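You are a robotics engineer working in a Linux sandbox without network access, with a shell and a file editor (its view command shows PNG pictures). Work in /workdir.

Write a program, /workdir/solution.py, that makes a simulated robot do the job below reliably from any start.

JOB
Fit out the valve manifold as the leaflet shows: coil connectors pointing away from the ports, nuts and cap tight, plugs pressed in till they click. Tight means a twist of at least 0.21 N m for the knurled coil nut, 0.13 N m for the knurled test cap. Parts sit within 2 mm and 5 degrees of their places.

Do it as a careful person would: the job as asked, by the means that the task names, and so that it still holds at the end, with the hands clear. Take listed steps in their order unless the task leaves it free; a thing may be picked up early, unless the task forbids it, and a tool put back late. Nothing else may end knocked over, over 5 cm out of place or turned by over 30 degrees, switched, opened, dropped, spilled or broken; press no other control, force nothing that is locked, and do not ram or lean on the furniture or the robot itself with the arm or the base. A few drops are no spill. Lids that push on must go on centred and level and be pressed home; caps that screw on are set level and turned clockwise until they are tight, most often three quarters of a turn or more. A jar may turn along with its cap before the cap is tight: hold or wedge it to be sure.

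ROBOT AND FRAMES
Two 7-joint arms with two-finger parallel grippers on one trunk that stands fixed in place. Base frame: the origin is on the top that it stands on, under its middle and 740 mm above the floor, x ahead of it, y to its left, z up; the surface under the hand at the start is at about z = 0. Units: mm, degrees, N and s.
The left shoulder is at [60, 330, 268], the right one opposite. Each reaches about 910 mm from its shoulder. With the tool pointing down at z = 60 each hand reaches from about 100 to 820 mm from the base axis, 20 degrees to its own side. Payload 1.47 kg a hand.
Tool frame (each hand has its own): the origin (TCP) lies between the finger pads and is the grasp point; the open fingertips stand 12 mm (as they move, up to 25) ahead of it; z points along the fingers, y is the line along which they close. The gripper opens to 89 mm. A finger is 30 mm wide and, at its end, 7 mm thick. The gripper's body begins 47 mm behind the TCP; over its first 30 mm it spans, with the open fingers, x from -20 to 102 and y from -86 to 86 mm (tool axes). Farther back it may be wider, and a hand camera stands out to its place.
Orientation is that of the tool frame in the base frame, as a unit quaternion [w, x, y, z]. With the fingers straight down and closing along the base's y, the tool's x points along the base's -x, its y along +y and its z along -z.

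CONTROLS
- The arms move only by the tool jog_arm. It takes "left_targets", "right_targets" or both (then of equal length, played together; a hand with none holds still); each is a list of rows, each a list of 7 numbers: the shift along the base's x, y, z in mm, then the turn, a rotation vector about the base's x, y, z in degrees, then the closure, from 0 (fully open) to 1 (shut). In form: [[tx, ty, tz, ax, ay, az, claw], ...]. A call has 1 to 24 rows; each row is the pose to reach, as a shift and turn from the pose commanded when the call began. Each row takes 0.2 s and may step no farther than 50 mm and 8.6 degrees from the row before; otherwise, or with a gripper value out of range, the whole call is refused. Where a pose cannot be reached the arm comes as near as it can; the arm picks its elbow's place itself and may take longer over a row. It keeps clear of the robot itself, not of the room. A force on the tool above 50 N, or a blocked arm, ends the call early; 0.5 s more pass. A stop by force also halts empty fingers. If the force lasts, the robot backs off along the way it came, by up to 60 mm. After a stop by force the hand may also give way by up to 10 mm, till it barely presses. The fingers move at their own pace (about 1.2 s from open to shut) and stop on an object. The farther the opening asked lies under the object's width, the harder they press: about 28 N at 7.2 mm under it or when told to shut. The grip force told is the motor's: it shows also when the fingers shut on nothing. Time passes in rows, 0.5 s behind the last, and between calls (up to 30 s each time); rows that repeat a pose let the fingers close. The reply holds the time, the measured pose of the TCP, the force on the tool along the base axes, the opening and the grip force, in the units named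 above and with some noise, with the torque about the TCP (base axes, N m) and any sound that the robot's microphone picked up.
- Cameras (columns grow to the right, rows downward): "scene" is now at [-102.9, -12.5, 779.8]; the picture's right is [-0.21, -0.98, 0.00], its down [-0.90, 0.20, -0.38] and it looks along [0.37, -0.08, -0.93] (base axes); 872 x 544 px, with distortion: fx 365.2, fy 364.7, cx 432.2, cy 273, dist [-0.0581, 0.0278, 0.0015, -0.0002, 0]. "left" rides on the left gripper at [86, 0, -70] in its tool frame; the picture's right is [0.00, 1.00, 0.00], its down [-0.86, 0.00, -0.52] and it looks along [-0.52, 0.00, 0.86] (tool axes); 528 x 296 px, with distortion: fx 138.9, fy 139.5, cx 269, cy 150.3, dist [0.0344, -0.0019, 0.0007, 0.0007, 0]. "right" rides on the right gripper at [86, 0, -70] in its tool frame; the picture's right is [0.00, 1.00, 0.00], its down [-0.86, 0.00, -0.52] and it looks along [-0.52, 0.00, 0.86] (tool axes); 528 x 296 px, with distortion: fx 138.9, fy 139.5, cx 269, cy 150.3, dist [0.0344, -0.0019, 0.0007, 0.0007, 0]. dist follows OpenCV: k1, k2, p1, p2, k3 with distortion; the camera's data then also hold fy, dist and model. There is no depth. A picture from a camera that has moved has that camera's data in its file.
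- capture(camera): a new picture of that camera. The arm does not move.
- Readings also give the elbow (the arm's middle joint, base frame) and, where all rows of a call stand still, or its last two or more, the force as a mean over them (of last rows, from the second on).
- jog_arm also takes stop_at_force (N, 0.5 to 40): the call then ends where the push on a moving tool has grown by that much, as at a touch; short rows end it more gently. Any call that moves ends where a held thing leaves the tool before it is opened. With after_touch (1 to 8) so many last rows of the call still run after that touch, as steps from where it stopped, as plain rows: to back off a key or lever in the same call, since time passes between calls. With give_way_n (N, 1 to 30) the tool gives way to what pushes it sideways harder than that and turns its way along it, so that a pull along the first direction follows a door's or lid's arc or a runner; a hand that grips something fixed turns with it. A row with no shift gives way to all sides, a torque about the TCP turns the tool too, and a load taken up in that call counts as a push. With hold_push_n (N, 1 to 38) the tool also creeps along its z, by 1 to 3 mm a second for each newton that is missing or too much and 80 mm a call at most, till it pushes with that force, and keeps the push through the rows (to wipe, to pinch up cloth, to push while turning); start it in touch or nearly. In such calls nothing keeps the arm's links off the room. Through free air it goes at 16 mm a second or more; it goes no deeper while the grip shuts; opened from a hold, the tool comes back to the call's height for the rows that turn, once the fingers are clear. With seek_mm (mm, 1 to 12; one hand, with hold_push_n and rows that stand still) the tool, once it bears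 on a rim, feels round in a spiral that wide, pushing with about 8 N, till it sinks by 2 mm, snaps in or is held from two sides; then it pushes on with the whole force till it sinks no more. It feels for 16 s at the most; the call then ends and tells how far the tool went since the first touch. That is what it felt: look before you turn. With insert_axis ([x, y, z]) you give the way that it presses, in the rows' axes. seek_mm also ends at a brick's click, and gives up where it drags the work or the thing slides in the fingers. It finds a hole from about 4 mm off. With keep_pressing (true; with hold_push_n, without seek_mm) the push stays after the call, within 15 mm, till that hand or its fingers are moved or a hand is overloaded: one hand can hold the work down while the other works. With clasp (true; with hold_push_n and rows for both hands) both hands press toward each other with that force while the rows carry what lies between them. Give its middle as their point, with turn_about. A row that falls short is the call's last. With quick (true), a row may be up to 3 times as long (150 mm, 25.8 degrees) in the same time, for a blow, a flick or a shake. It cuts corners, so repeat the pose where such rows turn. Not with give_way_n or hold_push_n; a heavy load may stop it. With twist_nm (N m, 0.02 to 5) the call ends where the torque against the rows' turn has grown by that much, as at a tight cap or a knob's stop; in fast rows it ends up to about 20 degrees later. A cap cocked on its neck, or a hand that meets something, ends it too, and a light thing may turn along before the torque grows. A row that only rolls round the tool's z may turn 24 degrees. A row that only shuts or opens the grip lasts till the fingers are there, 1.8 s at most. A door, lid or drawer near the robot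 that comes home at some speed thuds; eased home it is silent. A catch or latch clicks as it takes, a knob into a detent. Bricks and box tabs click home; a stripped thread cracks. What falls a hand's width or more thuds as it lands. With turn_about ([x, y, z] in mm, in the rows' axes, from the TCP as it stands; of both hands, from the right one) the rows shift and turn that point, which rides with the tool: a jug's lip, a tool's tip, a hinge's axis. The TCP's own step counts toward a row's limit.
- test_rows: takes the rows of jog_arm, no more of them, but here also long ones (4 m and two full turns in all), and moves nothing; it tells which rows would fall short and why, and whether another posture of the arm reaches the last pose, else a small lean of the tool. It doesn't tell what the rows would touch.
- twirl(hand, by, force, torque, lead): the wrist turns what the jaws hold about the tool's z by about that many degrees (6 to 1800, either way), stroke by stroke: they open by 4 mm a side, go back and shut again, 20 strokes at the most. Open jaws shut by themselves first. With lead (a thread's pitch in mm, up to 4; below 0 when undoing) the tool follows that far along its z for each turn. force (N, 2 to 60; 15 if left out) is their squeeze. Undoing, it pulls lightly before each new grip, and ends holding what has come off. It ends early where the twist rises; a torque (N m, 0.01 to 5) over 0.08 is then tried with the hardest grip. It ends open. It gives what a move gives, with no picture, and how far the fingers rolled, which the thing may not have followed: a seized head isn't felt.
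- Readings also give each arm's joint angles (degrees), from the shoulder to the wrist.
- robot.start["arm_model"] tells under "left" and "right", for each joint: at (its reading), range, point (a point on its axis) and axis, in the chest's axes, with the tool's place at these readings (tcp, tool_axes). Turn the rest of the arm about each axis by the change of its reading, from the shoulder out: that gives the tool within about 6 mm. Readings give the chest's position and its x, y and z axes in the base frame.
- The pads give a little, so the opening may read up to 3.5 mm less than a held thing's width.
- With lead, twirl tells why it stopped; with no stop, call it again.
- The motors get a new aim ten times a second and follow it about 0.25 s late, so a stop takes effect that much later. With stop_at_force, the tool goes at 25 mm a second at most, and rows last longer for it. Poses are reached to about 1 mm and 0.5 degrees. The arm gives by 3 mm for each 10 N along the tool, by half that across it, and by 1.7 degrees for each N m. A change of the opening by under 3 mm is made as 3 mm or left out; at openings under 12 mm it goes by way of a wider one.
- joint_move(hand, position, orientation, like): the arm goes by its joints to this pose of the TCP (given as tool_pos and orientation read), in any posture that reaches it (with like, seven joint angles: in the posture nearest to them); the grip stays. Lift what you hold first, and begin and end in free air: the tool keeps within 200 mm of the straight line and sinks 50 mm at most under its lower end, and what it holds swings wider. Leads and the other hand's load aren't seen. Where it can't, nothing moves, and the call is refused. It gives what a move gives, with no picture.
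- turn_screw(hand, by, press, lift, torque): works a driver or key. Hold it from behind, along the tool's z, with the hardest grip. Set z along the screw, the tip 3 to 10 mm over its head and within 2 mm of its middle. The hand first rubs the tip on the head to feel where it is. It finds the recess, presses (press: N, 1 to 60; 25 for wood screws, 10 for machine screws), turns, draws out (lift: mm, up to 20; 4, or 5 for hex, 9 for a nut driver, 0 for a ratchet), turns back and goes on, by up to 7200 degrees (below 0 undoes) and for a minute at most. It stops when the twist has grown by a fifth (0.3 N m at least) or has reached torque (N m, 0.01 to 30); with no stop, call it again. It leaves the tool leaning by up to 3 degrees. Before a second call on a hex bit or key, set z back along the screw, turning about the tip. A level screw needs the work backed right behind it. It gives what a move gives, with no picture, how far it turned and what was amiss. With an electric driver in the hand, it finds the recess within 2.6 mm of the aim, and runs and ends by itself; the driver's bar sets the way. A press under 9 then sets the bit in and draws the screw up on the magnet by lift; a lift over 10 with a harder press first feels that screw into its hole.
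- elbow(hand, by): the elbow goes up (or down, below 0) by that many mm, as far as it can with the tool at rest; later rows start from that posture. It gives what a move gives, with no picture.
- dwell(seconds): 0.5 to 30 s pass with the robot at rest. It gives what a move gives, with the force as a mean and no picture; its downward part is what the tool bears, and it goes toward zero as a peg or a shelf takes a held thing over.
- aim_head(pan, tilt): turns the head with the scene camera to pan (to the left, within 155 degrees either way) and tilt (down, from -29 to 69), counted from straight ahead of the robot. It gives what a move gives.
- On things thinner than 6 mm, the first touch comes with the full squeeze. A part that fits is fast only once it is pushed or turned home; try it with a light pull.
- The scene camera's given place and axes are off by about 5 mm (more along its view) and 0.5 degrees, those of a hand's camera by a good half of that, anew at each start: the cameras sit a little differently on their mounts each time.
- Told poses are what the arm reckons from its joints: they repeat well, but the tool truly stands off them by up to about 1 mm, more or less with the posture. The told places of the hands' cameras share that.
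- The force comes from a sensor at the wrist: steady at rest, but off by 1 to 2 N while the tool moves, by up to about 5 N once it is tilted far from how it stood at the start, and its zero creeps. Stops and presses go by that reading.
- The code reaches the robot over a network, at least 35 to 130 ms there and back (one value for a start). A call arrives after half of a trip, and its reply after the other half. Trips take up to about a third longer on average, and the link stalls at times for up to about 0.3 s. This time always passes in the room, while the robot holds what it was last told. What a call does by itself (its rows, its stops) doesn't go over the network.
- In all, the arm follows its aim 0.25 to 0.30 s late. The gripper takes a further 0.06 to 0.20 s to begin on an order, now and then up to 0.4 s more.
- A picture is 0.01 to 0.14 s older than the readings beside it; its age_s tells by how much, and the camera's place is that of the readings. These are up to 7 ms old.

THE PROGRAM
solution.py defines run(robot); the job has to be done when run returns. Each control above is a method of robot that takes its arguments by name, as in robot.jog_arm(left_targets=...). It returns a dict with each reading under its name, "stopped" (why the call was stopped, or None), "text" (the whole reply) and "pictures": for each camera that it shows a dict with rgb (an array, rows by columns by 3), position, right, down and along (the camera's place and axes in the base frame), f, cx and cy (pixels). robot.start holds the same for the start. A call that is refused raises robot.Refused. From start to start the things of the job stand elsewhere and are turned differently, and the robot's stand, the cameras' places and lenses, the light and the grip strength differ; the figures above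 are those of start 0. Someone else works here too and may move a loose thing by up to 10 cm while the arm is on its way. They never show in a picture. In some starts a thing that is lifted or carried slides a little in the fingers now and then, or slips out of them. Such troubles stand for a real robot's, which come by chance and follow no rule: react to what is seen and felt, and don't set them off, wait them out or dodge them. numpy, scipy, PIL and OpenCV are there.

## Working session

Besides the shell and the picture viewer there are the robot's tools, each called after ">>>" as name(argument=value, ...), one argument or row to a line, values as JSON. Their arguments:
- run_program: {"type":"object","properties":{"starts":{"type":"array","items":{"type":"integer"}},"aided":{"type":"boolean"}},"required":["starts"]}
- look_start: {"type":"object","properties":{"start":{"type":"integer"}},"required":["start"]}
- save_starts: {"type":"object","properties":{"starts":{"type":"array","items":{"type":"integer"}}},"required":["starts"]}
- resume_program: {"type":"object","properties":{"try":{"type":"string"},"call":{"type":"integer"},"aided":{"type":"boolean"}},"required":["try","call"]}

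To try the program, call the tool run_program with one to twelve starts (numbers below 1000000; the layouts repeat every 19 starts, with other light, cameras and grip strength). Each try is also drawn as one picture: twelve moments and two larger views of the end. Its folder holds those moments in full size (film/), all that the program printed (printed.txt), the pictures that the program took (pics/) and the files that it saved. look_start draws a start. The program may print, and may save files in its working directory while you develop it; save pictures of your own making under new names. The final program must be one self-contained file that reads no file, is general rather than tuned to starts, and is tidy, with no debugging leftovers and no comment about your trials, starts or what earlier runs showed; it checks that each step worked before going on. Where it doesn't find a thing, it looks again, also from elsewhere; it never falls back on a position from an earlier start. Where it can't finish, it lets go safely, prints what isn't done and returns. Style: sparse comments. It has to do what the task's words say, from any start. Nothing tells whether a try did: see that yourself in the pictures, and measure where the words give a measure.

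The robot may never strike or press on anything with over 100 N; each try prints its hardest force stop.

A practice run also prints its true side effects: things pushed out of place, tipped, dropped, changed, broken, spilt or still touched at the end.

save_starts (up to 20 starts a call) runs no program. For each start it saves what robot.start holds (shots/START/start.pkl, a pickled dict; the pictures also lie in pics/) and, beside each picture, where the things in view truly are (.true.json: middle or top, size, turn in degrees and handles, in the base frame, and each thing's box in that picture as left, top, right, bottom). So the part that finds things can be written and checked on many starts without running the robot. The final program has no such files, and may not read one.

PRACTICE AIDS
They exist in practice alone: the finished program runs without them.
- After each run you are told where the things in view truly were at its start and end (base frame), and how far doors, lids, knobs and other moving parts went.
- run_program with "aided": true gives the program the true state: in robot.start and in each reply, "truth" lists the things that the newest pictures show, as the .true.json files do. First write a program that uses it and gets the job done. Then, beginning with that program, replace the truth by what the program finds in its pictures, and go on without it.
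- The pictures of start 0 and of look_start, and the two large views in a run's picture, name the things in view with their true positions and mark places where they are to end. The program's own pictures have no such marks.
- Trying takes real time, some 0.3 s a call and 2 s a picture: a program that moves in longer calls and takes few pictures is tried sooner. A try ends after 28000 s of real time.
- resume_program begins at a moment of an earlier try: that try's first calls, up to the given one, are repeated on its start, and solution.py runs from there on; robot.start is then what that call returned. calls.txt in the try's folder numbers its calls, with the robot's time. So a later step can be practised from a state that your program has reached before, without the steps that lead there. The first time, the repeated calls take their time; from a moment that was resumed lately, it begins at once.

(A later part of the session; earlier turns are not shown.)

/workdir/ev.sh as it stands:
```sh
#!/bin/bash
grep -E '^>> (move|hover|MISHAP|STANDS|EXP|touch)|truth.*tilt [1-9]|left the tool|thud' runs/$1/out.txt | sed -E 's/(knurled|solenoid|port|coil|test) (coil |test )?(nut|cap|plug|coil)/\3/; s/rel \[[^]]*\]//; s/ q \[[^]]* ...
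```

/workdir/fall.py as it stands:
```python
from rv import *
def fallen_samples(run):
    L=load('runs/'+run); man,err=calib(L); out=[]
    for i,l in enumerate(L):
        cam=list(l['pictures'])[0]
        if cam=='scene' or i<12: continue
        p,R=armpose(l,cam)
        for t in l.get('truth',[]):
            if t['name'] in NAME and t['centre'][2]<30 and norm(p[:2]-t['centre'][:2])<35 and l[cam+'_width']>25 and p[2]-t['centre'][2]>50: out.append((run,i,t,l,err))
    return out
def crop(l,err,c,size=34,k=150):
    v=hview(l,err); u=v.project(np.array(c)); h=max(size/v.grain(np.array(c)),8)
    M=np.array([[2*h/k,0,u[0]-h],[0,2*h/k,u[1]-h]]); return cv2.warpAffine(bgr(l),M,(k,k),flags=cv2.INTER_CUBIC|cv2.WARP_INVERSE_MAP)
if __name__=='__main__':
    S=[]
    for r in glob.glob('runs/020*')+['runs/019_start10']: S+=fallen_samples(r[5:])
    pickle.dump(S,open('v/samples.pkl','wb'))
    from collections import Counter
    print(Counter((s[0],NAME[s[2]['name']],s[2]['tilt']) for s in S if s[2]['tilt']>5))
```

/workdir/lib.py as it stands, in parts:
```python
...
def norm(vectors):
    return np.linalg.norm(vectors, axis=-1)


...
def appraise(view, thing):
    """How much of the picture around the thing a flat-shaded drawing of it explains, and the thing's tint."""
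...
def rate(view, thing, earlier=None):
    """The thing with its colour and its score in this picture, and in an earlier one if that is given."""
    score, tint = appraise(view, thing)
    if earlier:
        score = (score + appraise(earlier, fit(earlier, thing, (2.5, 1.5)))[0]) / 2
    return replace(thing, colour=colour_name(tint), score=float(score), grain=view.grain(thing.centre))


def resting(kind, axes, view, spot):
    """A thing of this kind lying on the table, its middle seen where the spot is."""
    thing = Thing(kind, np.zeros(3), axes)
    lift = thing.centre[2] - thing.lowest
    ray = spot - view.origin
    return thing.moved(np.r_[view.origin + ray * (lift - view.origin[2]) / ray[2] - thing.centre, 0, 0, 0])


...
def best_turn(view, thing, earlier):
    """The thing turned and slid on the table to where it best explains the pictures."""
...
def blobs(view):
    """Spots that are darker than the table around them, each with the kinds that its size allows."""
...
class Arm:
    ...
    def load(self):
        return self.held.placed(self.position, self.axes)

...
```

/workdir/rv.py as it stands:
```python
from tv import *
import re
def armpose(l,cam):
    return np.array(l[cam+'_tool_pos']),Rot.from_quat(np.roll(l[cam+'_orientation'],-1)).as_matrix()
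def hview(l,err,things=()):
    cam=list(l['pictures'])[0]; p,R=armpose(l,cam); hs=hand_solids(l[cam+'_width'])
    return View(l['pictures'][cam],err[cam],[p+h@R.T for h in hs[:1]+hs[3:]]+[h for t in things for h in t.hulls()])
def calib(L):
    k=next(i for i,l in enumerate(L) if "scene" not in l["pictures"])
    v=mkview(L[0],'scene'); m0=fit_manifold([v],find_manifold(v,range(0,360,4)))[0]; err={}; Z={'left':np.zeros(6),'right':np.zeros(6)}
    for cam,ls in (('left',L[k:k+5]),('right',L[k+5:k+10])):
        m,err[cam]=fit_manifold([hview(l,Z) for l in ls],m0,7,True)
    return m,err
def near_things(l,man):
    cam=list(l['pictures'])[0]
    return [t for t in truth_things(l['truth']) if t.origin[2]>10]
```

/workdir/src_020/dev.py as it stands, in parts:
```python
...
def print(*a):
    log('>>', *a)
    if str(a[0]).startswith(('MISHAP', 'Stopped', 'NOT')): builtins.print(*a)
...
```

>>> run_program(
  starts=[0,2,4,6,8,10,11,12,13,14,15,18],
  aided=true,
)

```text
start 0: the program ran to its end; ended at 160 s after 77 calls; force stops 0; side effects: none; picture: runs/022_start0/film.png
truly, at the start (base frame, mm): solenoid coil middle [294.0, 136.0, 22.0], turned 17.0 degrees; solenoid coil middle [99.0, 155.0, 22.0], turned 155.0 degrees; solenoid coil middle [291.0, 238.0, 22.0], turned -46.0 degrees; knurled coil nut middle [229.0, 130.0, 8.0], turned -145.0 degrees; knurled coil nut middle [319.0, -258.0, 8.0], turned -179.0 degrees; knurled coil nut middle [420.0, -47.0, 8.0], turned 40.0 degrees; knurled test cap middle [160.0, 66.0, 10.0], turned 12.0 degrees; port plug middle [189.0, -341.0, 12.0], turned 144.0 degrees; port plug middle [370.0, -229.0, 12.0], turned -57.0 degrees; port plug middle [168.0, -222.0, 12.0], turned 148.0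 degrees; port plug middle [158.0, -118.0, 12.0], turned 162.0 degrees; leaflet middle [582.0, -68.0, 133.0], turned -87.0 degrees; valve manifold middle [265.0, -50.0, 50.0], turned -90.0 degrees; insulating tape middle [600.0, -600.0, 10.0], turned -90.0 degrees; box of nitrile gloves middle [620.0, 480.0, 33.0], turned -84.0 degrees
truly, at the end (base frame, mm): solenoid coil middle [639.0, 201.0, 29.0], turned 78.0 degrees; solenoid coil middle [99.0, 155.0, 22.0], turned 155.0 degrees; solenoid coil middle [291.0, 238.0, 22.0], turned -46.0 degrees; knurled coil nut middle [229.0, 130.0, 8.0], turned -145.0 degrees; knurled coil nut middle [319.0, -258.0, 8.0], turned -179.0 degrees; knurled coil nut middle [420.0, -47.0, 8.0], turned 40.0 degrees; knurled test cap middle [160.0, 66.0, 10.0], turned 12.0 degrees; port plug middle [189.0, -341.0, 12.0], turned 144.0 degrees; port plug middle [370.0, -229.0, 12.0], turned -57.0 degrees; port plug middle [168.0, -222.0, 12.0], turned 148.0 degrees; port plug middle [158.0, -118.0, 12.0], turned 162.0 degrees; insulating tape middle [600.0, -600.0, 10.0], turned -90.0 degrees; box of nitrile gloves middle [620.0, 480.0, 33.0], turned -84.0 degrees
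MISHAP the part slipped out of the fingers
MISHAP the part is not where it was seen

start 2: the program ran to its end; ended at 1776 s after 566 calls; force stops 0; side effects: none; picture: runs/022_start2/film.png
truly, at the start (base frame, mm): solenoid coil middle [199.0, 344.0, 22.0], turned 76.0 degrees; solenoid coil middle [288.0, 144.0, 22.0], turned 91.0 degrees; solenoid coil middle [442.0, -48.0, 22.0], turned -79.0 degrees; knurled coil nut middle [386.0, -108.0, 8.0], turned 84.0 degrees; knurled coil nut middle [130.0, -159.0, 8.0], turned -7.0 degrees; knurled coil nut middle [355.0, -300.0, 8.0], turned 14.0 degrees; knurled test cap middle [424.0, 36.0, 10.0], turned 112.0 degrees; port plug middle [369.0, -1.0, 12.0], turned -29.0 degrees; port plug middle [104.0, -11.0, 12.0], turned -47.0 degrees; port plug middle [321.0, -445.0, 12.0], turned 157.0 degrees; port plug middle [363.0, 89.0, 12.0], turned 78.0 degrees; valve manifold middle [265.0, -50.0, 50.0], turned -90.0 degrees; leaflet middle [588.0, -49.0, 133.0], turned -89.0 degrees; box of nitrile gloves middle [620.0, 480.0, 33.0], turned -84.0 degrees
truly, at the end (base frame, mm): solenoid coil middle [199.0, 344.0, 22.0], turned 76.0 degrees; solenoid coil middle [288.0, 144.0, 22.0], turned 91.0 degrees; solenoid coil middle [442.0, -48.0, 22.0], turned -79.0 degrees; knurled coil nut middle [386.0, -108.0, 8.0], turned 84.0 degrees; knurled coil nut middle [130.0, -159.0, 8.0], turned -7.0 degrees; knurled coil nut middle [355.0, -300.0, 8.0], turned 14.0 degrees; knurled test cap middle [424.0, 36.0, 10.0], turned 112.0 degrees; port plug middle [221.0, 239.0, 12.0], turned 157.0 degrees; port plug middle [104.0, -11.0, 12.0], turned -47.0 degrees; port plug middle [259.0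, -240.0, 12.0], turned 104.0 degrees; port plug middle [384.0, 360.0, 12.0], turned 175.0 degrees; insulating tape middle [600.0, -600.0, 10.0], turned -90.0 degrees; box of nitrile gloves middle [620.0, 480.0, 33.0], turned -84.0 degrees
MISHAP the part is not where it was seen
MISHAP the part is not where it was seen
MISHAP the part is not where it was seen
MISHAP the part is not where it was seen
MISHAP the part is not where it was seen
MISHAP the part is not where it was seen
MISHAP the part is not where it was seen
MISHAP the part is not where it was seen
MISHAP the part is not where it was seen
MISHAP the part is not where it was seen
MISHAP the part is not where it was seen
MISHAP the part is not where it was seen

start 4: the program ran to its end; ended at 1021 s after 406 calls; force stops 0; side effects: none; picture: runs/022_start4/film.png
truly, at the start (base frame, mm): solenoid coil middle [216.0, 433.0, 22.0], turned 140.0 degrees; solenoid coil middle [117.0, 201.0, 22.0], turned 134.0 degrees; solenoid coil middle [402.0, 183.0, 22.0], turned -26.0 degrees; knurled coil nut middle [142.0, 73.0, 8.0], turned 48.0 degrees; knurled coil nut middle [376.0, -160.0, 8.0], turned -5.0 degrees; knurled coil nut middle [266.0, -54.0, 8.0], turned -101.0 degrees; knurled test cap middle [286.0, 414.0, 10.0], turned -108.0 degrees; port plug middle [404.0, 49.0, 12.0], turned 145.0 degrees; port plug middle [74.0, 102.0, 12.0], turned 12.0 degrees; port plug middle [77.0, -36.0, 12.0], turned 117.0 degrees; port plug middle [86.0, -115.0, 12.0], turned -146.0 degrees; leaflet middle [564.0, 194.0, 133.0], turned -85.0 degrees; valve manifold middle [265.0, 150.0, 50.0], turned -90.0 degrees
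truly, at the end (base frame, mm): solenoid coil middle [301.0, 88.0, 65.0], turned -90.0 degrees; solenoid coil middle [300.0, 150.0, 65.0], turned -90.0 degrees; solenoid coil middle [301.0, 212.0, 65.0], turned -90.0 degrees; knurled coil nut middle [291.0, 88.0, 95.0], turned -152.0 degrees; knurled coil nut middle [291.0, 150.0, 95.0], turned 87.0 degrees; knurled coil nut middle [291.0, 212.0, 95.0], turned -13.0 degrees; knurled test cap middle [218.0, -59.0, 11.0], turned -157.0 degrees; port plug middle [404.0, 49.0, 12.0], turned 145.0 degrees; port plug middle [74.0, 102.0, 12.0], turned 12.0 degrees; port plug middle [77.0, -36.0, 12.0], turned 117.0 degrees; port plug middle [86.0, -115.0, 12.0], turned -146.0 degrees; box of nitrile gloves middle [620.0, 680.0, 33.0], turned -84.0 degrees; insulating tape middle [600.0, -400.0, 10.0], turned -90.0 degrees
MISHAP no coil was found that a hand can take
MISHAP the part slipped out of the fingers
MISHAP the part is not where it was seen
MISHAP the part lies otherwise than it seemed
MISHAP the part lies otherwise than it seemed
MISHAP the part lies otherwise than it seemed
MISHAP the part lies otherwise than it seemed
MISHAP the part lies otherwise than it seemed
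MISHAP the part lies otherwise than it seemed
MISHAP the part lies otherwise than it seemed
MISHAP the part lies otherwise than it seemed
MISHAP the part lies otherwise than it seemed
MISHAP the part lies otherwise than it seemed
MISHAP the part lies otherwise than it seemed
MISHAP the part lies otherwise than it seemed
MISHAP the part lies otherwise than it seemed
Stopped: the part lies otherwise than it seemed. Not done: yellow cap, red plug, blue plug, yellow plug, yellow plug

start 6: the program ran to its end; ended at 2463 s after 847 calls; force stops 0; side effects: none; picture: runs/022_start6/film.png
truly, at the start (base frame, mm): solenoid coil middle [136.0, 654.0, 22.0], turned 126.0 degrees; solenoid coil middle [251.0, 617.0, 22.0], turned -38.0 degrees; solenoid coil middle [9.0, 488.0, 22.0], turned 103.0 degrees; knurled coil nut middle [5.0, 125.0, 8.0], turned 125.0 degrees; knurled coil nut middle [95.0, 232.0, 8.0], turned -162.0 degrees; knurled coil nut middle [190.0, 9.0, 8.0], turned 93.0 degrees; knurled test cap middle [337.0, 446.0, 10.0], turned -6.0 degrees; port plug middle [344.0, 84.0, 12.0], turned 19.0 degrees; port plug middle [81.0, -50.0, 12.0], turned 40.0 degrees; port plug middle [262.0, -38.0, 12.0], turned 58.0 degrees; port plug middle [340.0, 388.0, 12.0], turned -48.0 degrees; leaflet middle [544.0, 323.0, 133.0], turned -87.0 degrees; valve manifold middle [215.0, 300.0, 50.0], turned -90.0 degrees
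truly, at the end (base frame, mm): solenoid coil middle [250.0, 300.0, 65.0], turned -89.0 degrees; solenoid coil middle [251.0, 362.0, 65.0], turned -90.0 degrees; knurled coil nut middle [5.0, 125.0, 8.0], turned 125.0 degrees; knurled coil nut middle [95.0, 232.0, 8.0], turned -162.0 degrees; knurled coil nut middle [190.0, 9.0, 8.0], turned 93.0 degrees; knurled test cap middle [337.0, 446.0, 10.0], turned -6.0 degrees; port plug middle [344.0, 84.0, 12.0], turned 19.0 degrees; port plug middle [81.0, -50.0, 12.0], turned 40.0 degrees; port plug middle [262.0, -38.0, 12.0], turned 58.0 degrees; port plug middle [340.0, 388.0, 12.0], turned -48.0 degrees; box of nitrile gloves middle [570.0, 830.0, 33.0], turned -84.0 degrees; leaflet middle [544.0, 323.0, 133.0], turned -87.0 degrees; valve manifold middle [215.0, 300.0, 50.0], turned -90.0 degrees
MISHAP the part slipped out of the fingers
MISHAP the part slipped out of the fingers
MISHAP the part slipped out of the fingers
MISHAP the part slipped out of the fingers
MISHAP the part is not where it was seen
MISHAP the part is not where it was seen
MISHAP the part lies otherwise than it seemed
MISHAP the part lies otherwise than it seemed
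MISHAP the part is not where it was seen
MISHAP the part is not where it was seen
MISHAP the part lies otherwise than it seemed
MISHAP the part lies otherwise than it seemed
MISHAP the part is not where it was seen
MISHAP the part lies otherwise than it seemed
MISHAP the hand did not get over the part
MISHAP no coil was found that a hand can take
MISHAP no coil was found that a hand can take
MISHAP the part is not where it was seen
MISHAP the part lies otherwise than it seemed
MISHAP the part is not where it was seen
MISHAP no coil was found that a hand can take
MISHAP no coil was found that a hand can take
MISHAP no coil was found that a hand can take
MISHAP no coil was found that a hand can take
MISHAP no coil was found that a hand can take
MISHAP no coil was found that a hand can take
MISHAP no coil was found that a hand can take
MISHAP no coil was found that a hand can take
MISHAP no coil was found that a hand can take
MISHAP no coil was found that a hand can take
MISHAP no coil was found that a hand can take
Stopped: no coil was found that a hand can take. Not done: grey coil, grey nut, grey nut, grey nut, yellow cap, red plug, blue plug, yellow plug, yellow plug

start 8: the program ran to its end; ended at 1930 s after 681 calls; force stops 0; side effects: none; picture: runs/022_start8/film.png
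truly, at the start (base frame, mm): solenoid coil middle [225.0, -311.0, 22.0], turned 49.0 degrees; solenoid coil middle [249.0, 299.0, 22.0], turned 134.0 degrees; solenoid coil middle [376.0, 76.0, 22.0], turned 15.0 degrees; knurled coil nut middle [309.0, -474.0, 8.0], turned 26.0 degrees; knurled coil nut middle [323.0, -269.0, 8.0], turned 129.0 degrees; knurled coil nut middle [429.0, -149.0, 8.0], turned -142.0 degrees; knurled test cap middle [434.0, -13.0, 10.0], turned -68.0 degrees; port plug middle [372.0, -74.0, 12.0], turned -15.0 degrees; port plug middle [476.0, -418.0, 12.0], turned 30.0 degrees; port plug middle [403.0, -214.0, 12.0], turned -137.0 degrees; port plug middle [423.0, -80.0, 12.0], turned -157.0 degrees; leaflet middle [583.0, -133.0, 133.0], turned -91.0 degrees; valve manifold middle [265.0, -100.0, 50.0], turned -90.0 degrees
truly, at the end (base frame, mm): solenoid coil middle [300.0, -162.0, 65.0], turned -90.0 degrees; solenoid coil middle [300.0, -100.0, 65.0], turned -89.0 degrees; solenoid coil middle [300.0, -38.0, 65.0], turned -90.0 degrees; knurled coil nut middle [291.0, -38.0, 95.0], turned 177.0 degrees; knurled coil nut middle [291.0, -100.0, 95.0], turned -126.0 degrees; knurled coil nut middle [291.0, -162.0, 95.0], turned 100.0 degrees; knurled test cap middle [233.0, -100.0, 61.0], turned -176.0 degrees; port plug middle [233.0, -26.0, 38.0], turned -26.0 degrees; port plug middle [329.0, -207.0, 15.0], turned 19.0 degrees; port plug middle [403.0, -214.0, 12.0], turned -137.0 degrees; port plug middle [423.0, -80.0, 12.0], turned -157.0 degrees; insulating tape middle [600.0, -650.0, 10.0], turned -90.0 degrees; box of nitrile gloves middle [620.0, 430.0, 33.0], turned -84.0 degrees
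MISHAP the part slipped out of the fingers
MISHAP the part lies otherwise than it seemed
MISHAP the part slipped out of the fingers
MISHAP the fingers did not close on the part
MISHAP the fingers did not close on the part
MISHAP the fingers did not close on the part
MISHAP the fingers did not close on the part
MISHAP the fingers did not close on the part
MISHAP the part slipped out of the fingers
MISHAP no plug was found that a hand can take
MISHAP no plug was found that a hand can take
MISHAP no plug was found that a hand can take
MISHAP the part is not where it was seen
MISHAP no plug was found that a hand can take
MISHAP no plug was found that a hand can take
MISHAP no plug was found that a hand can take
MISHAP no plug was found that a hand can take
MISHAP no plug was found that a hand can take
Stopped: no plug was found that a hand can take. Not done: blue plug, yellow plug, yellow plug

start 10: the program ran to its end; ended at 974 s after 420 calls; force stops 0; side effects: none; picture: runs/022_start10/film.png
truly, at the start (base frame, mm): solenoid coil middle [429.0, 340.0, 22.0], turned -24.0 degrees; solenoid coil middle [26.0, 99.0, 22.0], turned 142.0 degrees; solenoid coil middle [405.0, 197.0, 22.0], turned -60.0 degrees; knurled coil nut middle [52.0, -192.0, 8.0], turned 22.0 degrees; knurled coil nut middle [385.0, -364.0, 8.0], turned -4.0 degrees; knurled coil nut middle [225.0, -369.0, 8.0], turned 165.0 degrees; knurled test cap middle [192.0, 274.0, 10.0], turned 167.0 degrees; port plug middle [401.0, -73.0, 12.0], turned -21.0 degrees; port plug middle [264.0, -216.0, 12.0], turned -116.0 degrees; port plug middle [316.0, -419.0, 12.0], turned -54.0 degrees; port plug middle [350.0, -277.0, 12.0], turned -126.0 degrees; leaflet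 middle [587.0, -58.0, 133.0], turned -94.0 degrees; valve manifold middle [265.0, -50.0, 50.0], turned -90.0 degrees
truly, at the end (base frame, mm): solenoid coil middle [300.0, -112.0, 65.0], turned -90.0 degrees; solenoid coil middle [300.0, -50.0, 65.0], turned -90.0 degrees; solenoid coil middle [300.0, 12.0, 65.0], turned -89.0 degrees; knurled coil nut middle [291.0, -112.0, 95.0], turned 56.0 degrees; knurled coil nut middle [291.0, 12.0, 95.0], turned 128.0 degrees; knurled coil nut middle [291.0, -50.0, 95.0], turned -74.0 degrees; knurled test cap middle [233.0, -50.0, 61.0], turned -157.0 degrees; port plug middle [233.0, 24.0, 38.0], turned -28.0 degrees; port plug middle [233.0, -11.0, 38.0], turned -77.0 degrees; port plug middle [233.0, -124.0, 38.0], turned 15.0 degrees; port plug middle [233.0, -89.0, 38.0], turned -115.0 degrees; insulating tape middle [600.0, -600.0, 10.0], turned -90.0 degrees; box of nitrile gloves middle [620.0, 480.0, 33.0], turned -84.0 degrees
MISHAP the part is not where it was seen
MISHAP the hand did not get over the part
MISHAP the part is not where it was seen

start 11: the program ran to its end; ended at 1229 s after 512 calls; force stops 0; side effects: none; picture: runs/022_start11/film.png
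truly, at the start (base frame, mm): solenoid coil middle [102.0, 151.0, 22.0], turned -56.0 degrees; solenoid coil middle [300.0, 254.0, 22.0], turned -29.0 degrees; solenoid coil middle [213.0, 453.0, 22.0], turned 131.0 degrees; knurled coil nut middle [286.0, -162.0, 8.0], turned 120.0 degrees; knurled coil nut middle [88.0, -232.0, 8.0], turned 152.0 degrees; knurled coil nut middle [389.0, -256.0, 8.0], turned -105.0 degrees; knurled test cap middle [397.0, 217.0, 10.0], turned -24.0 degrees; port plug middle [91.0, -75.0, 12.0], turned -165.0 degrees; port plug middle [232.0, -220.0, 12.0], turned -113.0 degrees; port plug middle [429.0, -180.0, 12.0], turned 173.0 degrees; port plug middle [42.0, -135.0, 12.0], turned 125.0 degrees; leaflet middle [589.0, 106.0, 133.0], turned -88.0 degrees; valve manifold middle [265.0, 50.0, 50.0], turned -90.0 degrees; box of nitrile gloves middle [620.0, 580.0, 33.0], turned -84.0 degrees
truly, at the end (base frame, mm): solenoid coil middle [301.0, 111.0, 65.0], turned -89.0 degrees; solenoid coil middle [301.0, 50.0, 65.0], turned -90.0 degrees; solenoid coil middle [301.0, -12.0, 65.0], turned -90.0 degrees; knurled coil nut middle [291.0, 50.0, 95.0], turned -148.0 degrees; knurled coil nut middle [291.0, -12.0, 95.0], turned -162.0 degrees; knurled coil nut middle [291.0, 112.0, 95.0], turned -17.0 degrees; knurled test cap middle [233.0, 50.0, 61.0], turned 82.0 degrees; port plug middle [233.0, 124.0, 38.0], turned -137.0 degrees; port plug middle [233.0, 89.0, 38.0], turned -54.0 degrees; port plug middle [233.0, -24.0, 38.0], turned -148.0 degrees; port plug middle [233.0, 11.0, 38.0], turned -162.0 degrees; box of nitrile gloves middle [620.0, 580.0, 33.0], turned -84.0 degrees; insulating tape middle [600.0, -500.0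, 10.0], turned -90.0 degrees
MISHAP the part slipped out of the fingers
MISHAP the part slipped out of the fingers
MISHAP the part lies otherwise than it seemed
MISHAP the part is not where it was seen

start 12: the program ran to its end; ended at 1633 s after 532 calls; force stops 0; side effects: none; picture: runs/022_start12/film.png
truly, at the start (base frame, mm): solenoid coil middle [385.0, 162.0, 22.0], turned -61.0 degrees; solenoid coil middle [382.0, 310.0, 22.0], turned -153.0 degrees; solenoid coil middle [291.0, -126.0, 22.0], turned -55.0 degrees; knurled coil nut middle [154.0, 141.0, 8.0], turned 138.0 degrees; knurled coil nut middle [438.0, -88.0, 8.0], turned 177.0 degrees; knurled coil nut middle [346.0, -288.0, 8.0], turned 7.0 degrees; knurled test cap middle [362.0, 386.0, 10.0], turned 22.0 degrees; port plug middle [115.0, 16.0, 12.0], turned 174.0 degrees; port plug middle [440.0, -139.0, 12.0], turned 36.0 degrees; port plug middle [43.0, -175.0, 12.0], turned -151.0 degrees; port plug middle [434.0, 42.0, 12.0], turned 118.0 degrees; leaflet middle [584.0, 50.0, 133.0], turned -90.0 degrees; valve manifold middle [265.0, 50.0, 50.0], turned -90.0 degrees
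truly, at the end (base frame, mm): solenoid coil middle [385.0, 162.0, 22.0], turned -61.0 degrees; solenoid coil middle [382.0, 310.0, 22.0], turned -153.0 degrees; solenoid coil middle [300.0, 112.0, 65.0], turned -89.0 degrees; knurled coil nut middle [154.0, 141.0, 8.0], turned 138.0 degrees; knurled coil nut middle [438.0, -88.0, 8.0], turned 177.0 degrees; knurled coil nut middle [346.0, -288.0, 8.0], turned 7.0 degrees; knurled test cap middle [362.0, 386.0, 10.0], turned 22.0 degrees; port plug middle [115.0, 16.0, 12.0], turned 174.0 degrees; port plug middle [440.0, -139.0, 12.0], turned 36.0 degrees; port plug middle [43.0, -175.0, 12.0], turned -151.0 degrees; port plug middle [434.0, 42.0, 12.0], turned 118.0 degrees; box of nitrile gloves middle [620.0, 580.0, 33.0], turned -84.0 degrees; insulating tape middle [600.0, -500.0, 10.0], turned -90.0 degrees
MISHAP the part is not where it was seen
MISHAP the part is not where it was seen
MISHAP the part is not where it was seen
MISHAP the part is not where it was seen
MISHAP the part is not where it was seen
MISHAP the part is not where it was seen
MISHAP the part is not where it was seen
MISHAP the part is not where it was seen
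MISHAP the part is not where it was seen
MISHAP the part is not where it was seen
MISHAP the part is not where it was seen
MISHAP the part is not where it was seen
MISHAP the part is not where it was seen
MISHAP the part is not where it was seen
MISHAP the part is not where it was seen
MISHAP the part is not where it was seen
Stopped: the part is not where it was seen. Not done: green coil, grey coil, grey nut, grey nut, grey nut, yellow cap, red plug, blue plug, yellow plug, yellow plug

start 13: the program ran to its end; ended at 1331 s after 548 calls; force stops 0; side effects: none; picture: runs/022_start13/film.png
truly, at the start (base frame, mm): solenoid coil middle [407.0, 353.0, 22.0], turned -130.0 degrees; solenoid coil middle [120.0, 140.0, 22.0], turned -175.0 degrees; knurled coil nut middle [279.0, 59.0, 8.0], turned -136.0 degrees; knurled coil nut middle [382.0, -26.0, 8.0], turned -100.0 degrees; knurled coil nut middle [161.0, -24.0, 8.0], turned 23.0 degrees; knurled test cap middle [413.0, 290.0, 10.0], turned -122.0 degrees; port plug middle [416.0, 37.0, 12.0], turned -101.0 degrees; port plug middle [228.0, 4.0, 12.0], turned 78.0 degrees; port plug middle [37.0, 98.0, 12.0], turned 96.0 degrees; port plug middle [409.0, 115.0, 12.0], turned -117.0 degrees; leaflet middle [581.0, 226.0, 133.0], turned -92.0 degrees; valve manifold middle [265.0, 250.0, 50.0], turned -90.0 degrees; insulating tape middle [600.0, -300.0, 10.0], turned -90.0 degrees
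truly, at the end (base frame, mm): solenoid coil middle [301.0, 312.0, 65.0], turned -90.0 degrees; solenoid coil middle [301.0, 250.0, 65.0], turned -90.0 degrees; solenoid coil middle [301.0, 188.0, 65.0], turned -90.0 degrees; knurled coil nut middle [291.0, 312.0, 95.0], turned -25.0 degrees; knurled coil nut middle [291.0, 188.0, 95.0], turned 3.0 degrees; knurled coil nut middle [291.0, 250.0, 95.0], turned 136.0 degrees; knurled test cap middle [233.0, 250.0, 61.0], turned 5.0 degrees; port plug middle [233.0, 324.0, 38.0], turned 79.0 degrees; port plug middle [233.0, 289.0, 38.0], turned 70.0 degrees; port plug middle [233.0, 176.0, 38.0], turned 124.0 degrees; port plug middle [233.0, 211.0, 38.0], turned -63.0 degrees; box of nitrile gloves middle [620.0, 780.0, 33.0], turned -84.0 degrees
MISHAP the part is not where it was seen
MISHAP the part is not where it was seen
MISHAP the part slipped out of the fingers
MISHAP the part is not where it was seen
MISHAP the part is not where it was seen
MISHAP the fingers did not close on the part
MISHAP the part slipped out of the fingers

start 14: the program ran to its end; ended at 2349 s after 767 calls; force stops 0; side effects: none; picture: runs/022_start14/film.png
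truly, at the start (base frame, mm): solenoid coil middle [397.0, 162.0, 22.0], turned -22.0 degrees; solenoid coil middle [217.0, 223.0, 22.0], turned 115.0 degrees; solenoid coil middle [102.0, -13.0, 22.0], turned 175.0 degrees; knurled coil nut middle [129.0, -267.0, 8.0], turned 177.0 degrees; knurled coil nut middle [380.0, -14.0, 8.0], turned 10.0 degrees; knurled coil nut middle [83.0, -154.0, 8.0], turned 29.0 degrees; knurled test cap middle [331.0, 218.0, 10.0], turned 100.0 degrees; port plug middle [241.0, -200.0, 12.0], turned -8.0 degrees; port plug middle [365.0, -82.0, 12.0], turned 94.0 degrees; port plug middle [172.0, -158.0, 12.0], turned 29.0 degrees; port plug middle [218.0, -108.0, 12.0], turned 49.0 degrees; leaflet middle [588.0, 91.0, 133.0], turned -87.0 degrees; valve manifold middle [265.0, 50.0, 50.0], turned -90.0 degrees
truly, at the end (base frame, mm): solenoid coil middle [300.0, 112.0, 65.0], turned -89.0 degrees; solenoid coil middle [300.0, 50.0, 65.0], turned -90.0 degrees; solenoid coil middle [300.0, -12.0, 65.0], turned -90.0 degrees; knurled coil nut middle [129.0, -267.0, 8.0], turned 177.0 degrees; knurled coil nut middle [291.0, 112.0, 95.0], turned 180.0 degrees; knurled coil nut middle [291.0, 50.0, 95.0], turned 78.0 degrees; knurled test cap middle [331.0, 218.0, 10.0], turned 100.0 degrees; port plug middle [241.0, -200.0, 12.0], turned -8.0 degrees; port plug middle [365.0, -82.0, 12.0], turned 94.0 degrees; port plug middle [172.0, -158.0, 12.0], turned 29.0 degrees; port plug middle [218.0, -108.0, 12.0], turned 49.0 degrees; box of nitrile gloves middle [620.0, 580.0, 33.0], turned -84.0 degrees; insulating tape middle [600.0, -500.0, 10.0], turned -90.0 degrees
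MISHAP the part is not where it was seen
MISHAP the part is not where it was seen
MISHAP the part lies otherwise than it seemed
MISHAP the part is not where it was seen
MISHAP no nut was found that a hand can take
MISHAP no nut was found that a hand can take
MISHAP no nut was found that a hand can take
MISHAP no nut was found that a hand can take
MISHAP the part is not where it was seen
MISHAP the part is not where it was seen
MISHAP the part is not where it was seen
MISHAP the part is not where it was seen
MISHAP the part is not where it was seen
MISHAP the part is not where it was seen
MISHAP the part is not where it was seen
MISHAP the part is not where it was seen
MISHAP no nut was found that a hand can take
MISHAP no nut was found that a hand can take
MISHAP the part is not where it was seen
MISHAP no nut was found that a hand can take
Stopped: no nut was found that a hand can take. Not done: grey nut, yellow cap, red plug, blue plug, yellow plug, yellow plug

start 15: the program ran to its end; ended at 2003 s after 690 calls; force stops 0; side effects: none; picture: runs/022_start15/film.png
truly, at the start (base frame, mm): solenoid coil middle [251.0, 314.0, 22.0], turned 69.0 degrees; solenoid coil middle [338.0, 531.0, 22.0], turned 173.0 degrees; solenoid coil middle [414.0, 175.0, 22.0], turned -88.0 degrees; knurled coil nut middle [84.0, -32.0, 8.0], turned 130.0 degrees; knurled coil nut middle [194.0, -239.0, 8.0], turned 41.0 degrees; knurled coil nut middle [107.0, -149.0, 8.0], turned -146.0 degrees; knurled test cap middle [324.0, 303.0, 10.0], turned -79.0 degrees; port plug middle [203.0, -108.0, 12.0], turned -109.0 degrees; port plug middle [409.0, 76.0, 12.0], turned -84.0 degrees; port plug middle [306.0, -18.0, 12.0], turned 140.0 degrees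; port plug middle [118.0, 25.0, 12.0], turned 72.0 degrees; leaflet middle [600.0, 151.0, 133.0], turned -88.0 degrees; valve manifold middle [265.0, 150.0, 50.0], turned -90.0 degrees
truly, at the end (base frame, mm): solenoid coil middle [251.0, 314.0, 22.0], turned 69.0 degrees; solenoid coil middle [300.0, 150.0, 65.0], turned -90.0 degrees; solenoid coil middle [301.0, 212.0, 65.0], turned -90.0 degrees; knurled coil nut middle [84.0, -32.0, 8.0], turned 130.0 degrees; knurled coil nut middle [194.0, -239.0, 8.0], turned 41.0 degrees; knurled coil nut middle [107.0, -149.0, 8.0], turned -146.0 degrees; knurled test cap middle [324.0, 303.0, 10.0], turned -79.0 degrees; port plug middle [203.0, -108.0, 12.0], turned -109.0 degrees; port plug middle [409.0, 76.0, 12.0], turned -84.0 degrees; port plug middle [306.0, -18.0, 12.0], turned 140.0 degrees; port plug middle [118.0, 25.0, 12.0], turned 72.0 degrees; box of nitrile gloves middle [620.0, 680.0, 33.0], turned -84.0 degrees; insulating tape middle [600.0, -400.0, 10.0], turned -90.0 degrees
MISHAP the part is not where it was seen
MISHAP the part is not where it was seen
MISHAP the part is not where it was seen
MISHAP the part is not where it was seen
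MISHAP the part is not where it was seen
MISHAP the part is not where it was seen
MISHAP the part is not where it was seen
MISHAP the part is not where it was seen
MISHAP the part is not where it was seen
MISHAP the part is not where it was seen
MISHAP the part is not where it was seen
MISHAP the part is not where it was seen
MISHAP the part is not where it was seen
MISHAP the part is not where it was seen
MISHAP the part is not where it was seen
MISHAP the part is not where it was seen
MISHAP the part is not where it was seen
MISHAP the part is not where it was seen
MISHAP the part is not where it was seen
Stopped: the part is not where it was seen. Not done: grey coil, grey nut, grey nut, grey nut, yellow cap, red plug, blue plug, yellow plug, yellow plug

start 18: the program ran to its end; ended at 922 s after 330 calls; force stops 0; side effects: none; picture: runs/022_start18/film.png
truly, at the start (base frame, mm): solenoid coil middle [91.0, 108.0, 22.0], turned -168.0 degrees; solenoid coil middle [262.0, 318.0, 22.0], turned 146.0 degrees; solenoid coil middle [350.0, -14.0, 22.0], turned 169.0 degrees; knurled coil nut middle [362.0, 302.0, 8.0], turned -28.0 degrees; knurled coil nut middle [394.0, -92.0, 8.0], turned -51.0 degrees; knurled coil nut middle [162.0, 153.0, 8.0], turned 43.0 degrees; knurled test cap middle [401.0, 136.0, 10.0], turned 158.0 degrees; port plug middle [130.0, -143.0, 12.0], turned -158.0 degrees; port plug middle [142.0, -55.0, 12.0], turned -83.0 degrees; port plug middle [185.0, -61.0, 12.0], turned -104.0 degrees; port plug middle [290.0, -51.0, 12.0], turned 95.0 degrees; leaflet middle [578.0, 129.0, 133.0], turned -96.0 degrees; valve manifold middle [265.0, 150.0, 50.0], turned -90.0 degrees; insulating tape middle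 [600.0, -400.0, 10.0], turned -90.0 degrees
truly, at the end (base frame, mm): solenoid coil middle [288.0, 376.0, 29.0], turned -141.0 degrees; solenoid coil middle [256.0, 309.0, 22.0], turned 153.0 degrees; solenoid coil middle [470.0, -112.0, 19.0], turned 141.0 degrees; knurled coil nut middle [362.0, 302.0, 8.0], turned -28.0 degrees; knurled coil nut middle [388.0, -107.0, 8.0], turned -68.0 degrees; knurled coil nut middle [161.0, 155.0, 8.0], turned 43.0 degrees; knurled test cap middle [401.0, 136.0, 10.0], turned 158.0 degrees; port plug middle [130.0, -143.0, 12.0], turned -158.0 degrees; port plug middle [142.0, -55.0, 12.0], turned -83.0 degrees; port plug middle [185.0, -61.0, 12.0], turned -104.0 degrees; port plug middle [290.0, -51.0, 12.0], turned 95.0 degrees; box of nitrile gloves middle [620.0, 680.0, 33.0], turned -84.0 degrees; insulating tape middle [600.0, -400.0, 10.0], turned -90.0 degrees
MISHAP the part slipped out of the fingers
MISHAP the part is not where it was seen
MISHAP the part is not where it was seen
MISHAP the part is not where it was seen
MISHAP the part lies otherwise than it seemed
MISHAP the part is not where it was seen
MISHAP the part slipped out of the fingers
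MISHAP the part lies otherwise than it seemed
MISHAP the part lies otherwise than it seemed
MISHAP the part lies otherwise than it seemed
MISHAP the part slipped out of the fingers
MISHAP the part slipped out of the fingers
MISHAP no coil was found that a hand can take
MISHAP the part is not where it was seen
MISHAP no coil was found that a hand can take
Stopped: no coil was found that a hand can take. Not done: grey coil, green coil, grey coil, grey nut, grey nut, grey nut, yellow cap, red plug, blue plug, yellow plug, yellow plug
```

```bash
cd /workdir; for s in 12 15; do grep -m1 -B9 -A1 'MISHAP the part is not where' runs/022_start$s/out.txt | sed -E 's/ q \[[^]]*\]//; s/(yellca|greynu|(yell|blue|red)pl)[^ ]* ?//g' | cut -c1-170; done; grep -B9 -A1 'MISHAP the part is not where' runs/022_start15/out.txt | sed -n 12,36p | sed -E 's/ q \[[^]]*\]//; s/(yellca|greynu|(yell|blue|red)pl)[^ ]* ?//g' | cut -c1-170
```

```text
#44 jog r t89 [290.5, 112.4, 171.7] yaw -179.5 tilt -0.1 F [-0.23, -0.04, 0.3] Mz 0.01 w 45.6    
#45 jog r t94 [320.1, -640.4, 250.5] yaw 129.9 tilt -0.1 F [-0.5, 0.5, -0.1] Mz 0.02 w 45.6    
#46 test l every row is in reach
#47 test l every row is in reach
#48 jog l t96 [320.3, 640.3, 250.1] yaw -129.9 tilt -0.0 F [-0.09, -0.04, -0.03] Mz -0.01 w 54.0    
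#49 jog l t100 [377.9, 317.8, 174.3] yaw 117.1 tilt -0.1 F [-0.2, 0.4, -0.1] Mz 0.0 w 54.0    
#50 capture left pic 15
   truth solenoid coil [382.0, 310.0, 22.0] rel [   4.1   -7.8 -152.3] yaw -153.0 tilt 0 [0.0, 44.0]
   loose greyco(375,157)0.70
>> MISHAP the part is not where it was seen
#51 capture left pic 16
#47 jog r t97 [320.2, -640.2, 249.9] yaw 130.2 tilt 0.1 F [-0.1, 0.0, 0.4] Mz 0.02 w 45.6    
#48 test l every row is in reach
#49 test l every row is in reach
#50 jog l t99 [320.1, 639.9, 250.0] yaw -130.2 tilt 0.1 F [-0.16, 0.19, -0.06] Mz 0.0 w 54.0    
#51 jog l t102 [333.4, 591.3, 210.3] yaw 151.0 tilt -0.2 F [-0.3, -0.1, -0.5] Mz 0.0 w 54.0    
#52 jog l t105 [346.6, 548.1, 175.6] yaw 78.8 tilt -0.2 F [-0.2, 0.0, 0.0] Mz 0.0 w 54.0    
#53 capture left pic 15
   truth solenoid coil [338.0, 531.0, 22.0] rel [  -8.6  -17.1 -153.6] yaw 173.0 tilt 0 [0.0, 44.0]
   loose greyco(258,311)0.86 
>> MISHAP the part is not where it was seen
#54 capture left pic 16
--
   loose greeco(343,545)0.47 greyco(261,313)0.78 
#83 head {'pan': -45, 'tilt': 64}
#84 capture scene pic 28
   loose greeco(343,545)0.47 greyco(267,314)0.83 
#85 jog l t173 [331.9, 592.4, 212.7] yaw 155.5 tilt -0.2 F [0.3, 0.0, 0.1] Mz 0.0 w 54.0    
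#86 jog l t176 [344.0, 545.4, 174.7] yaw 79.6 tilt 0.0 F [-0.4, 0.1, -0.1] Mz 0.0 w 54.0    
#87 capture left pic 29
   truth solenoid coil [338.0, 531.0, 22.0] rel [  -6.   -14.4 -152.7] yaw 173.0 tilt 0 [0.0, 44.0]
   loose greyco(267,314)0.83 
>> MISHAP the part is not where it was seen
#88 capture left pic 30
--
   loose greyco(261,313)0.78 greeco(343,545)0.40
#116 head {'pan': -45, 'tilt': 64}
#117 capture scene pic 42
   loose greeco(343,545)0.40 greyco(267,314)0.83 
#118 jog l t278 [331.3, 594.5, 214.0] yaw 158.3 tilt -0.1 F [-0.3, -0.1, -0.1] Mz 0.0 w 54.0    
#119 jog l t281 [343.3, 545.2, 174.9] yaw 78.7 tilt 0.4 F [-0.1, -0.2, -0.2] Mz 0.0 w 54.0    
#120 capture left pic 43
   truth solenoid coil [338.0, 531.0, 22.0] rel [  -5.3  -14.2 -152.9] yaw 173.0 tilt 0 [0.0, 44.0]
   loose greyco(267,314)0.83 
>> MISHAP the part is not where it was seen
#121 capture left pic 44
--
```

```bash
cd /workdir; cat > t26.py <<'E'
from fall import *
r=sys.argv[1]; L=load('runs/'+r); man,err=calib(L)
for i in map(int,sys.argv[3:]):
    l=L[i]; v=hview(l,err); cam=list(l['pictures'])[0]; p=armpose(l,cam)[0]; kind=sys.argv[2]
    for spot,ks in blobs(v):
        if norm(spot[:2]-p[:2])<70:
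            print(i,spot,ks)
            if kind in ks:
                f=rate(v,resting(kind,np.eye(3),v,spot)); g=best_turn(v,resting(kind,np.eye(3),v,spot),None)
                print('   first %.2f %s best %.2f %s'%(f.score,f.colour,g.score,g.colour),g.centre,appraise(v,f)[1],appraise(v,g)[1])
E
python t26.py 022_start15 coil 15 29;  python t26.py 022_start12 coil 15
```

```text
15 [325.  522.5  10. ] ('nut', 'cap', 'plug')
15 [347.5 522.5  10. ] ('nut', 'cap', 'plug')
15 [337.5 535.   10. ] ('coil',)
   first 0.12 green best 0.80 green [339.11 539.82  22.  ] [0.67 0.77 0.7 ] [0.45 0.66 0.52]
29 [322.5 522.5  10. ] ('nut', 'cap', 'plug')
29 [347.5 525.   10. ] ('nut', 'cap', 'plug')
29 [337.5 535.   10. ] ('coil',)
   first 0.13 green best 0.80 green [339.02 539.61  22.  ] [0.66 0.77 0.7 ] [0.44 0.65 0.51]
15 [360. 385.  10.] ('nut', 'cap', 'plug')
15 [370.  292.5  10. ] ('nut', 'cap', 'plug')
15 [390.  312.5  10. ] ('nut', 'cap', 'plug')
15 [375.  312.5  10. ] ('coil',)
   first 0.13 green best 0.71 green [376.53 318.4   22.  ] [0.65 0.75 0.68] [0.44 0.66 0.51]
```

```bash
cd /workdir; n=$(grep -n '^>> tight' runs/022_start14/out.txt | tail -1 | cut -d: -f1); sed -n "$((n+2)),$((n+32))p" runs/022_start14/out.txt | sed -E 's/ F \[[^]]*\]//; s/(yellca|(yell|blue|red)pl)[^ ]* ?//g; s/another posture of the arm reaches the last pose/OTHER/; s/no clear posture reaches the last pose from here/NONE/' | cut -c1-150; echo; ./ev.sh 022_start4 150 | tail -44 | head -24
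```

```text
#264 jog r t649 [291.3, 50.2, 175.2] yaw -1.9 tilt 0.1 Mz 0.02 w 34.8 q [24, -1, 34, 127, 1, 54, -120]    
#265 test r right: row 23, 24 (row 23: meet the robot's body; short by 6.0; OTHER)
#266 jog r t660 [319.7, -295.5, 212.3] yaw -112.4 tilt 0.2 Mz 0.02 w 34.8 q [-7, -44, 13, 155, 10, 68, -69]    
#267 jog r t664 [319.8, -639.9, 249.4] yaw 130.1 tilt -0.1 Mz 0.01 w 34.8 q [-54, -13, 3, 127, 1, 66, -1]    
#268 test r right: row 22, 23, 24 (row 22: meet the robot's body; short by 5.0; OTHER)
#269 test r right: row 22, 23, 24 (row 22: meet the robot's body; short by 3.0; OTHER)
#270 test r right: row 21, 22, 23, 24 (row 21: meet the robot's body; short by 33.0 mm and 1.0 degrees; NONE)
#271 test l left: row 20, 21, 22, 23, 24 (row 20: meet the other arm; short by 28.0 mm and 3.0 degrees; OTHER)
#272 test r right: row 23, 24 (row 23: meet the robot's body; short by 42.0; OTHER)
#273 test l left: row 20, 21, 22, 23, 24 (row 20: meet the other arm; short by 17.0 mm and 2.0 degrees; NONE)
#274 test r right: row 22, 23, 24 (row 22: meet the robot's body; short by 7.0; OTHER)
#275 test l left: row 20, 21, 22, 23, 24 (row 20: meet the other arm; short by 34.0 mm and 3.0 degrees; OTHER)
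#276 test l left: row 19, 20, 21, 22, 23, 24 (row 19: meet the other arm; short by 15.0 mm and 1.0 degrees; NONE)
#277 test r right: row 21, 22, 23, 24 (row 21: meet the robot's body; short by 36.0 mm and 2.0 degrees; NONE)
#278 head {'pan': 0, 'tilt': 64}
#279 capture scene pic 55
   loose greynu(127,-266)0.85 
#280 jog l t731 [149.4, 688.9, 280.1] yaw -103.8 tilt -0.0 Mz -0.01 w 54.0 q [-34, -26, -35, 129, -16, 74, 15]    
#281 capture left pic 56
   loose greynu(127,-266)0.85 
#282 jog l t737 [330.0, 480.2, 279.8] yaw -151.0 tilt 0.3 Mz 0.0 w 54.0 q [-12, -35, -14, 139, -8, 75, 8]    
#283 capture left pic 57
   loose greynu(127,-266)0.85 
#284 jog l t744 [380.1, 149.7, 280.1] yaw -149.7 tilt -0.3 Mz -0.01 w 54.0 q [4, -23, 21, 129, 9, 73, 52]    
#285 capture left pic 58
   loose greynu(127,-266)0.85 
#286 jog l t750 [230.1, 0.3, 279.6] yaw 117.6 tilt 0.0 Mz 0.0 w 54.0 q [30, -24, 28, 129, 11, 73, -10]    
#287 capture left pic 59
   loose greynu(127,-266)0.85 
#288 test l left: row 19, 20, 21, 22, 23, 24 (row 19: meet the other arm; short by 25.0 mm and 2.0 degrees; OTHER)
#289 jog l t760 [319.9, 269.8, 267.5] yaw 167.0 tilt -0.2 Mz 0.0 w 54.0 q [7, -43, 5, 146, 3, 77, -4]    

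move cap yellow right 0.54 [219.4 -58.4 28 166 0 ] [233.5 151.3 79.3 166 0 ] 112 True 
 truth cap [218, -59, 11] yaw -157 tilt 90 [-4, 27]
MISHAP the part lies otherwise than it seemed
 truth cap [218, -59, 11] yaw -157 tilt 90 [-4, 27]
move cap yellow right 0.54 [219.8 -59.3 28 166 0 ] [233.5 151.3 79.3 166 0 ] 112 True 
 truth cap [218, -59, 11] yaw -157 tilt 90 [-4, 27]
MISHAP the part lies otherwise than it seemed
 truth cap [218, -59, 11] yaw -157 tilt 90 [-4, 27]
move cap yellow right 0.54 [220.3 -59.6 28 166 0 ] [233.5 151.3 79.3 166 0 ] 112 True 
 truth cap [218, -59, 11] yaw -157 tilt 90 [-4, 27]
MISHAP the part lies otherwise than it seemed
 truth cap [218, -59, 11] yaw -157 tilt 90 [-4, 27]
move cap yellow right 0.54 [219.5 -58.6 28 166 0 ] [233.5 151.3 79.3 166 0 ] 112 True 
 truth cap [218, -59, 11] yaw -157 tilt 90 [-4, 27]
MISHAP the part lies otherwise than it seemed
 truth cap [218, -59, 11] yaw -157 tilt 90 [-4, 27]
move cap yellow right 0.54 [220 -59.3 28 166 0 ] [233.5 151.3 79.3 166 0 ] 112 True 
 truth cap [218, -59, 11] yaw -157 tilt 90 [-4, 27]
MISHAP the part lies otherwise than it seemed
 truth cap [218, -59, 11] yaw -157 tilt 90 [-4, 27]
move cap yellow right 0.54 [220.3 -59.6 28 166 0 ] [233.5 151.3 79.3 166 0 ] 112 True 
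 truth cap [218, -59, 11] yaw -157 tilt 90 [-4, 27]
MISHAP the part lies otherwise than it seemed
 truth cap [218, -59, 11] yaw -157 tilt 90 [-4, 27]
```

```bash
cd /workdir; grep -m3 -B8 -A5 'lies otherwise' runs/022_start4/out.txt | sed -E 's/ q \[[^]]*\]//; s/ F \[[^]]*\]//; s/((yell|blue|red)pl)[^ ]* ?//g' | cut -c1-150; ./ev.sh 022_start4 150 | grep -A12 'EXP' | head -30
```

```text
   truth knurled test cap [218.0, -59.0, 11.0] rel [   3.3  -11.6 -164. ] yaw -157.0 tilt 90 [-4.0, 27.0]
   loose yellca(219,-58)0.78 
#326 test r every row is in reach
#327 test r every row is in reach
>> move cap yellow right 0.54 [219.3 -58.7  28.  166.    0. ] [233.5 151.3  79.3 166.    0. ] 112.0 True 
#328 jog r t776 [218.8, -58.8, 72.8] yaw -134.7 tilt 0.2 Mz 0.01 w 37.6    
#329 capture right pic 55
   truth knurled test cap [218.0, -59.0, 11.0] rel [ -0.8  -0.2 -61.8] yaw -157.0 tilt 90 [-4.0, 27.0]
>> MISHAP the part lies otherwise than it seemed
#330 jog r t779 [219.6, -58.6, 175.2] yaw -134.7 tilt 0.3 Mz 0.01 w 37.6    
#331 capture right pic 56
   truth knurled test cap [218.0, -59.0, 11.0] rel [  -1.6   -0.4 -164.2] yaw -157.0 tilt 90 [-4.0, 27.0]
   loose yellca~(219,-58)0.75 
#332 jog r t787 [213.8, -47.1, 175.3] yaw -64.1 tilt -30.1 Mz -0.02 w 37.6    
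#333 capture right pic 57
   truth knurled test cap [218.0, -59.0, 11.0] rel [   4.2  -11.9 -164.3] yaw -157.0 tilt 90 [-4.0, 27.0]
   loose yellca(219,-59)0.78 
>> move cap yellow right 0.54 [219.9 -59.6  28.  166.    0. ] [233.5 151.3  79.3 166.    0. ] 112.0 True 
#334 jog r t796 [218.9, -60.3, 72.7] yaw -134.4 tilt -0.3 Mz 0.01 w 37.6    
#335 capture right pic 58
   truth knurled test cap [218.0, -59.0, 11.0] rel [ -0.9   1.3 -61.7] yaw -157.0 tilt 90 [-4.0, 27.0]
>> MISHAP the part lies otherwise than it seemed
#336 jog r t799 [219.9, -59.8, 175.1] yaw -134.4 tilt -0.1 Mz 0.01 w 37.6    
#337 capture right pic 59
   truth knurled test cap [218.0, -59.0, 11.0] rel [  -1.9    0.8 -164.1] yaw -157.0 tilt 90 [-4.0, 27.0]
   loose yellca~(219,-58)0.75 
#338 jog r t807 [213.0, -47.5, 175.0] yaw -64.2 tilt -29.8 Mz -0.03 w 37.6    
#339 capture right pic 60
   truth knurled test cap [218.0, -59.0, 11.0] rel [   5.   -11.5 -164. ] yaw -157.0 tilt 90 [-4.0, 27.0]
   loose yellca(219,-58)0.78 
>> move cap yellow right 0.54 [219.4 -58.4  28.  166.    0. ] [233.5 151.3  79.3 166.    0. ] 112.0 True 
#340 jog r t816 [219.5, -57.8, 72.4] yaw -134.1 tilt -0.3 Mz 0.02 w 37.6    
#341 capture right pic 61
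   truth knurled test cap [218.0, -59.0, 11.0] rel [ -1.5  -1.2 -61.4] yaw -157.0 tilt 90 [-4.0, 27.0]
>> MISHAP the part lies otherwise than it seemed
#342 jog r t818 [219.9, -58.4, 175.4] yaw -134.2 tilt -0.2 Mz 0.01 w 37.6    
#343 capture right pic 62
   truth knurled test cap [218.0, -59.0, 11.0] rel [  -1.9   -0.6 -164.4] yaw -157.0 tilt 90 [-4.0, 27.0]
   loose yellca~(219,-59)0.75 
#344 jog r t826 [213.5, -47.5, 175.2] yaw -64.1 tilt -29.8 Mz -0.03 w 37.6    
EXP slip row 9
MISHAP the part slipped out of the fingers
MISHAP the part is not where it was seen
 truth cap [397, 204, 11] yaw -12 tilt 90 [-4, 27]
move cap yellow left 4.17 [397.1 202.9 31 277.7 -25 ] [219.3 -58.4 31 180 -25 ] 0 False up=[-1 0 0.] yaw -103
 truth cap [397, 204, 11] yaw -12 tilt 90 [-4, 27]
hover cap yellow 0.80 [397.1 204.1 11 ] up=[-1 0 0.] yaw -104 [-0.5 -0.5 0 ]
 truth cap [218, -59, 11] yaw -157 tilt 90 [-4, 27]
move cap yellow right 0.54 [219.3 -58.7 28 166 0 ] [233.5 151.3 79.3 166 0 ] 112 True 
 truth cap [218, -59, 11] yaw -157 tilt 90 [-4, 27]
MISHAP the part lies otherwise than it seemed
 truth cap [218, -59, 11] yaw -157 tilt 90 [-4, 27]
move cap yellow right 0.54 [219.9 -59.6 28 166 0 ] [233.5 151.3 79.3 166 0 ] 112 True 
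```

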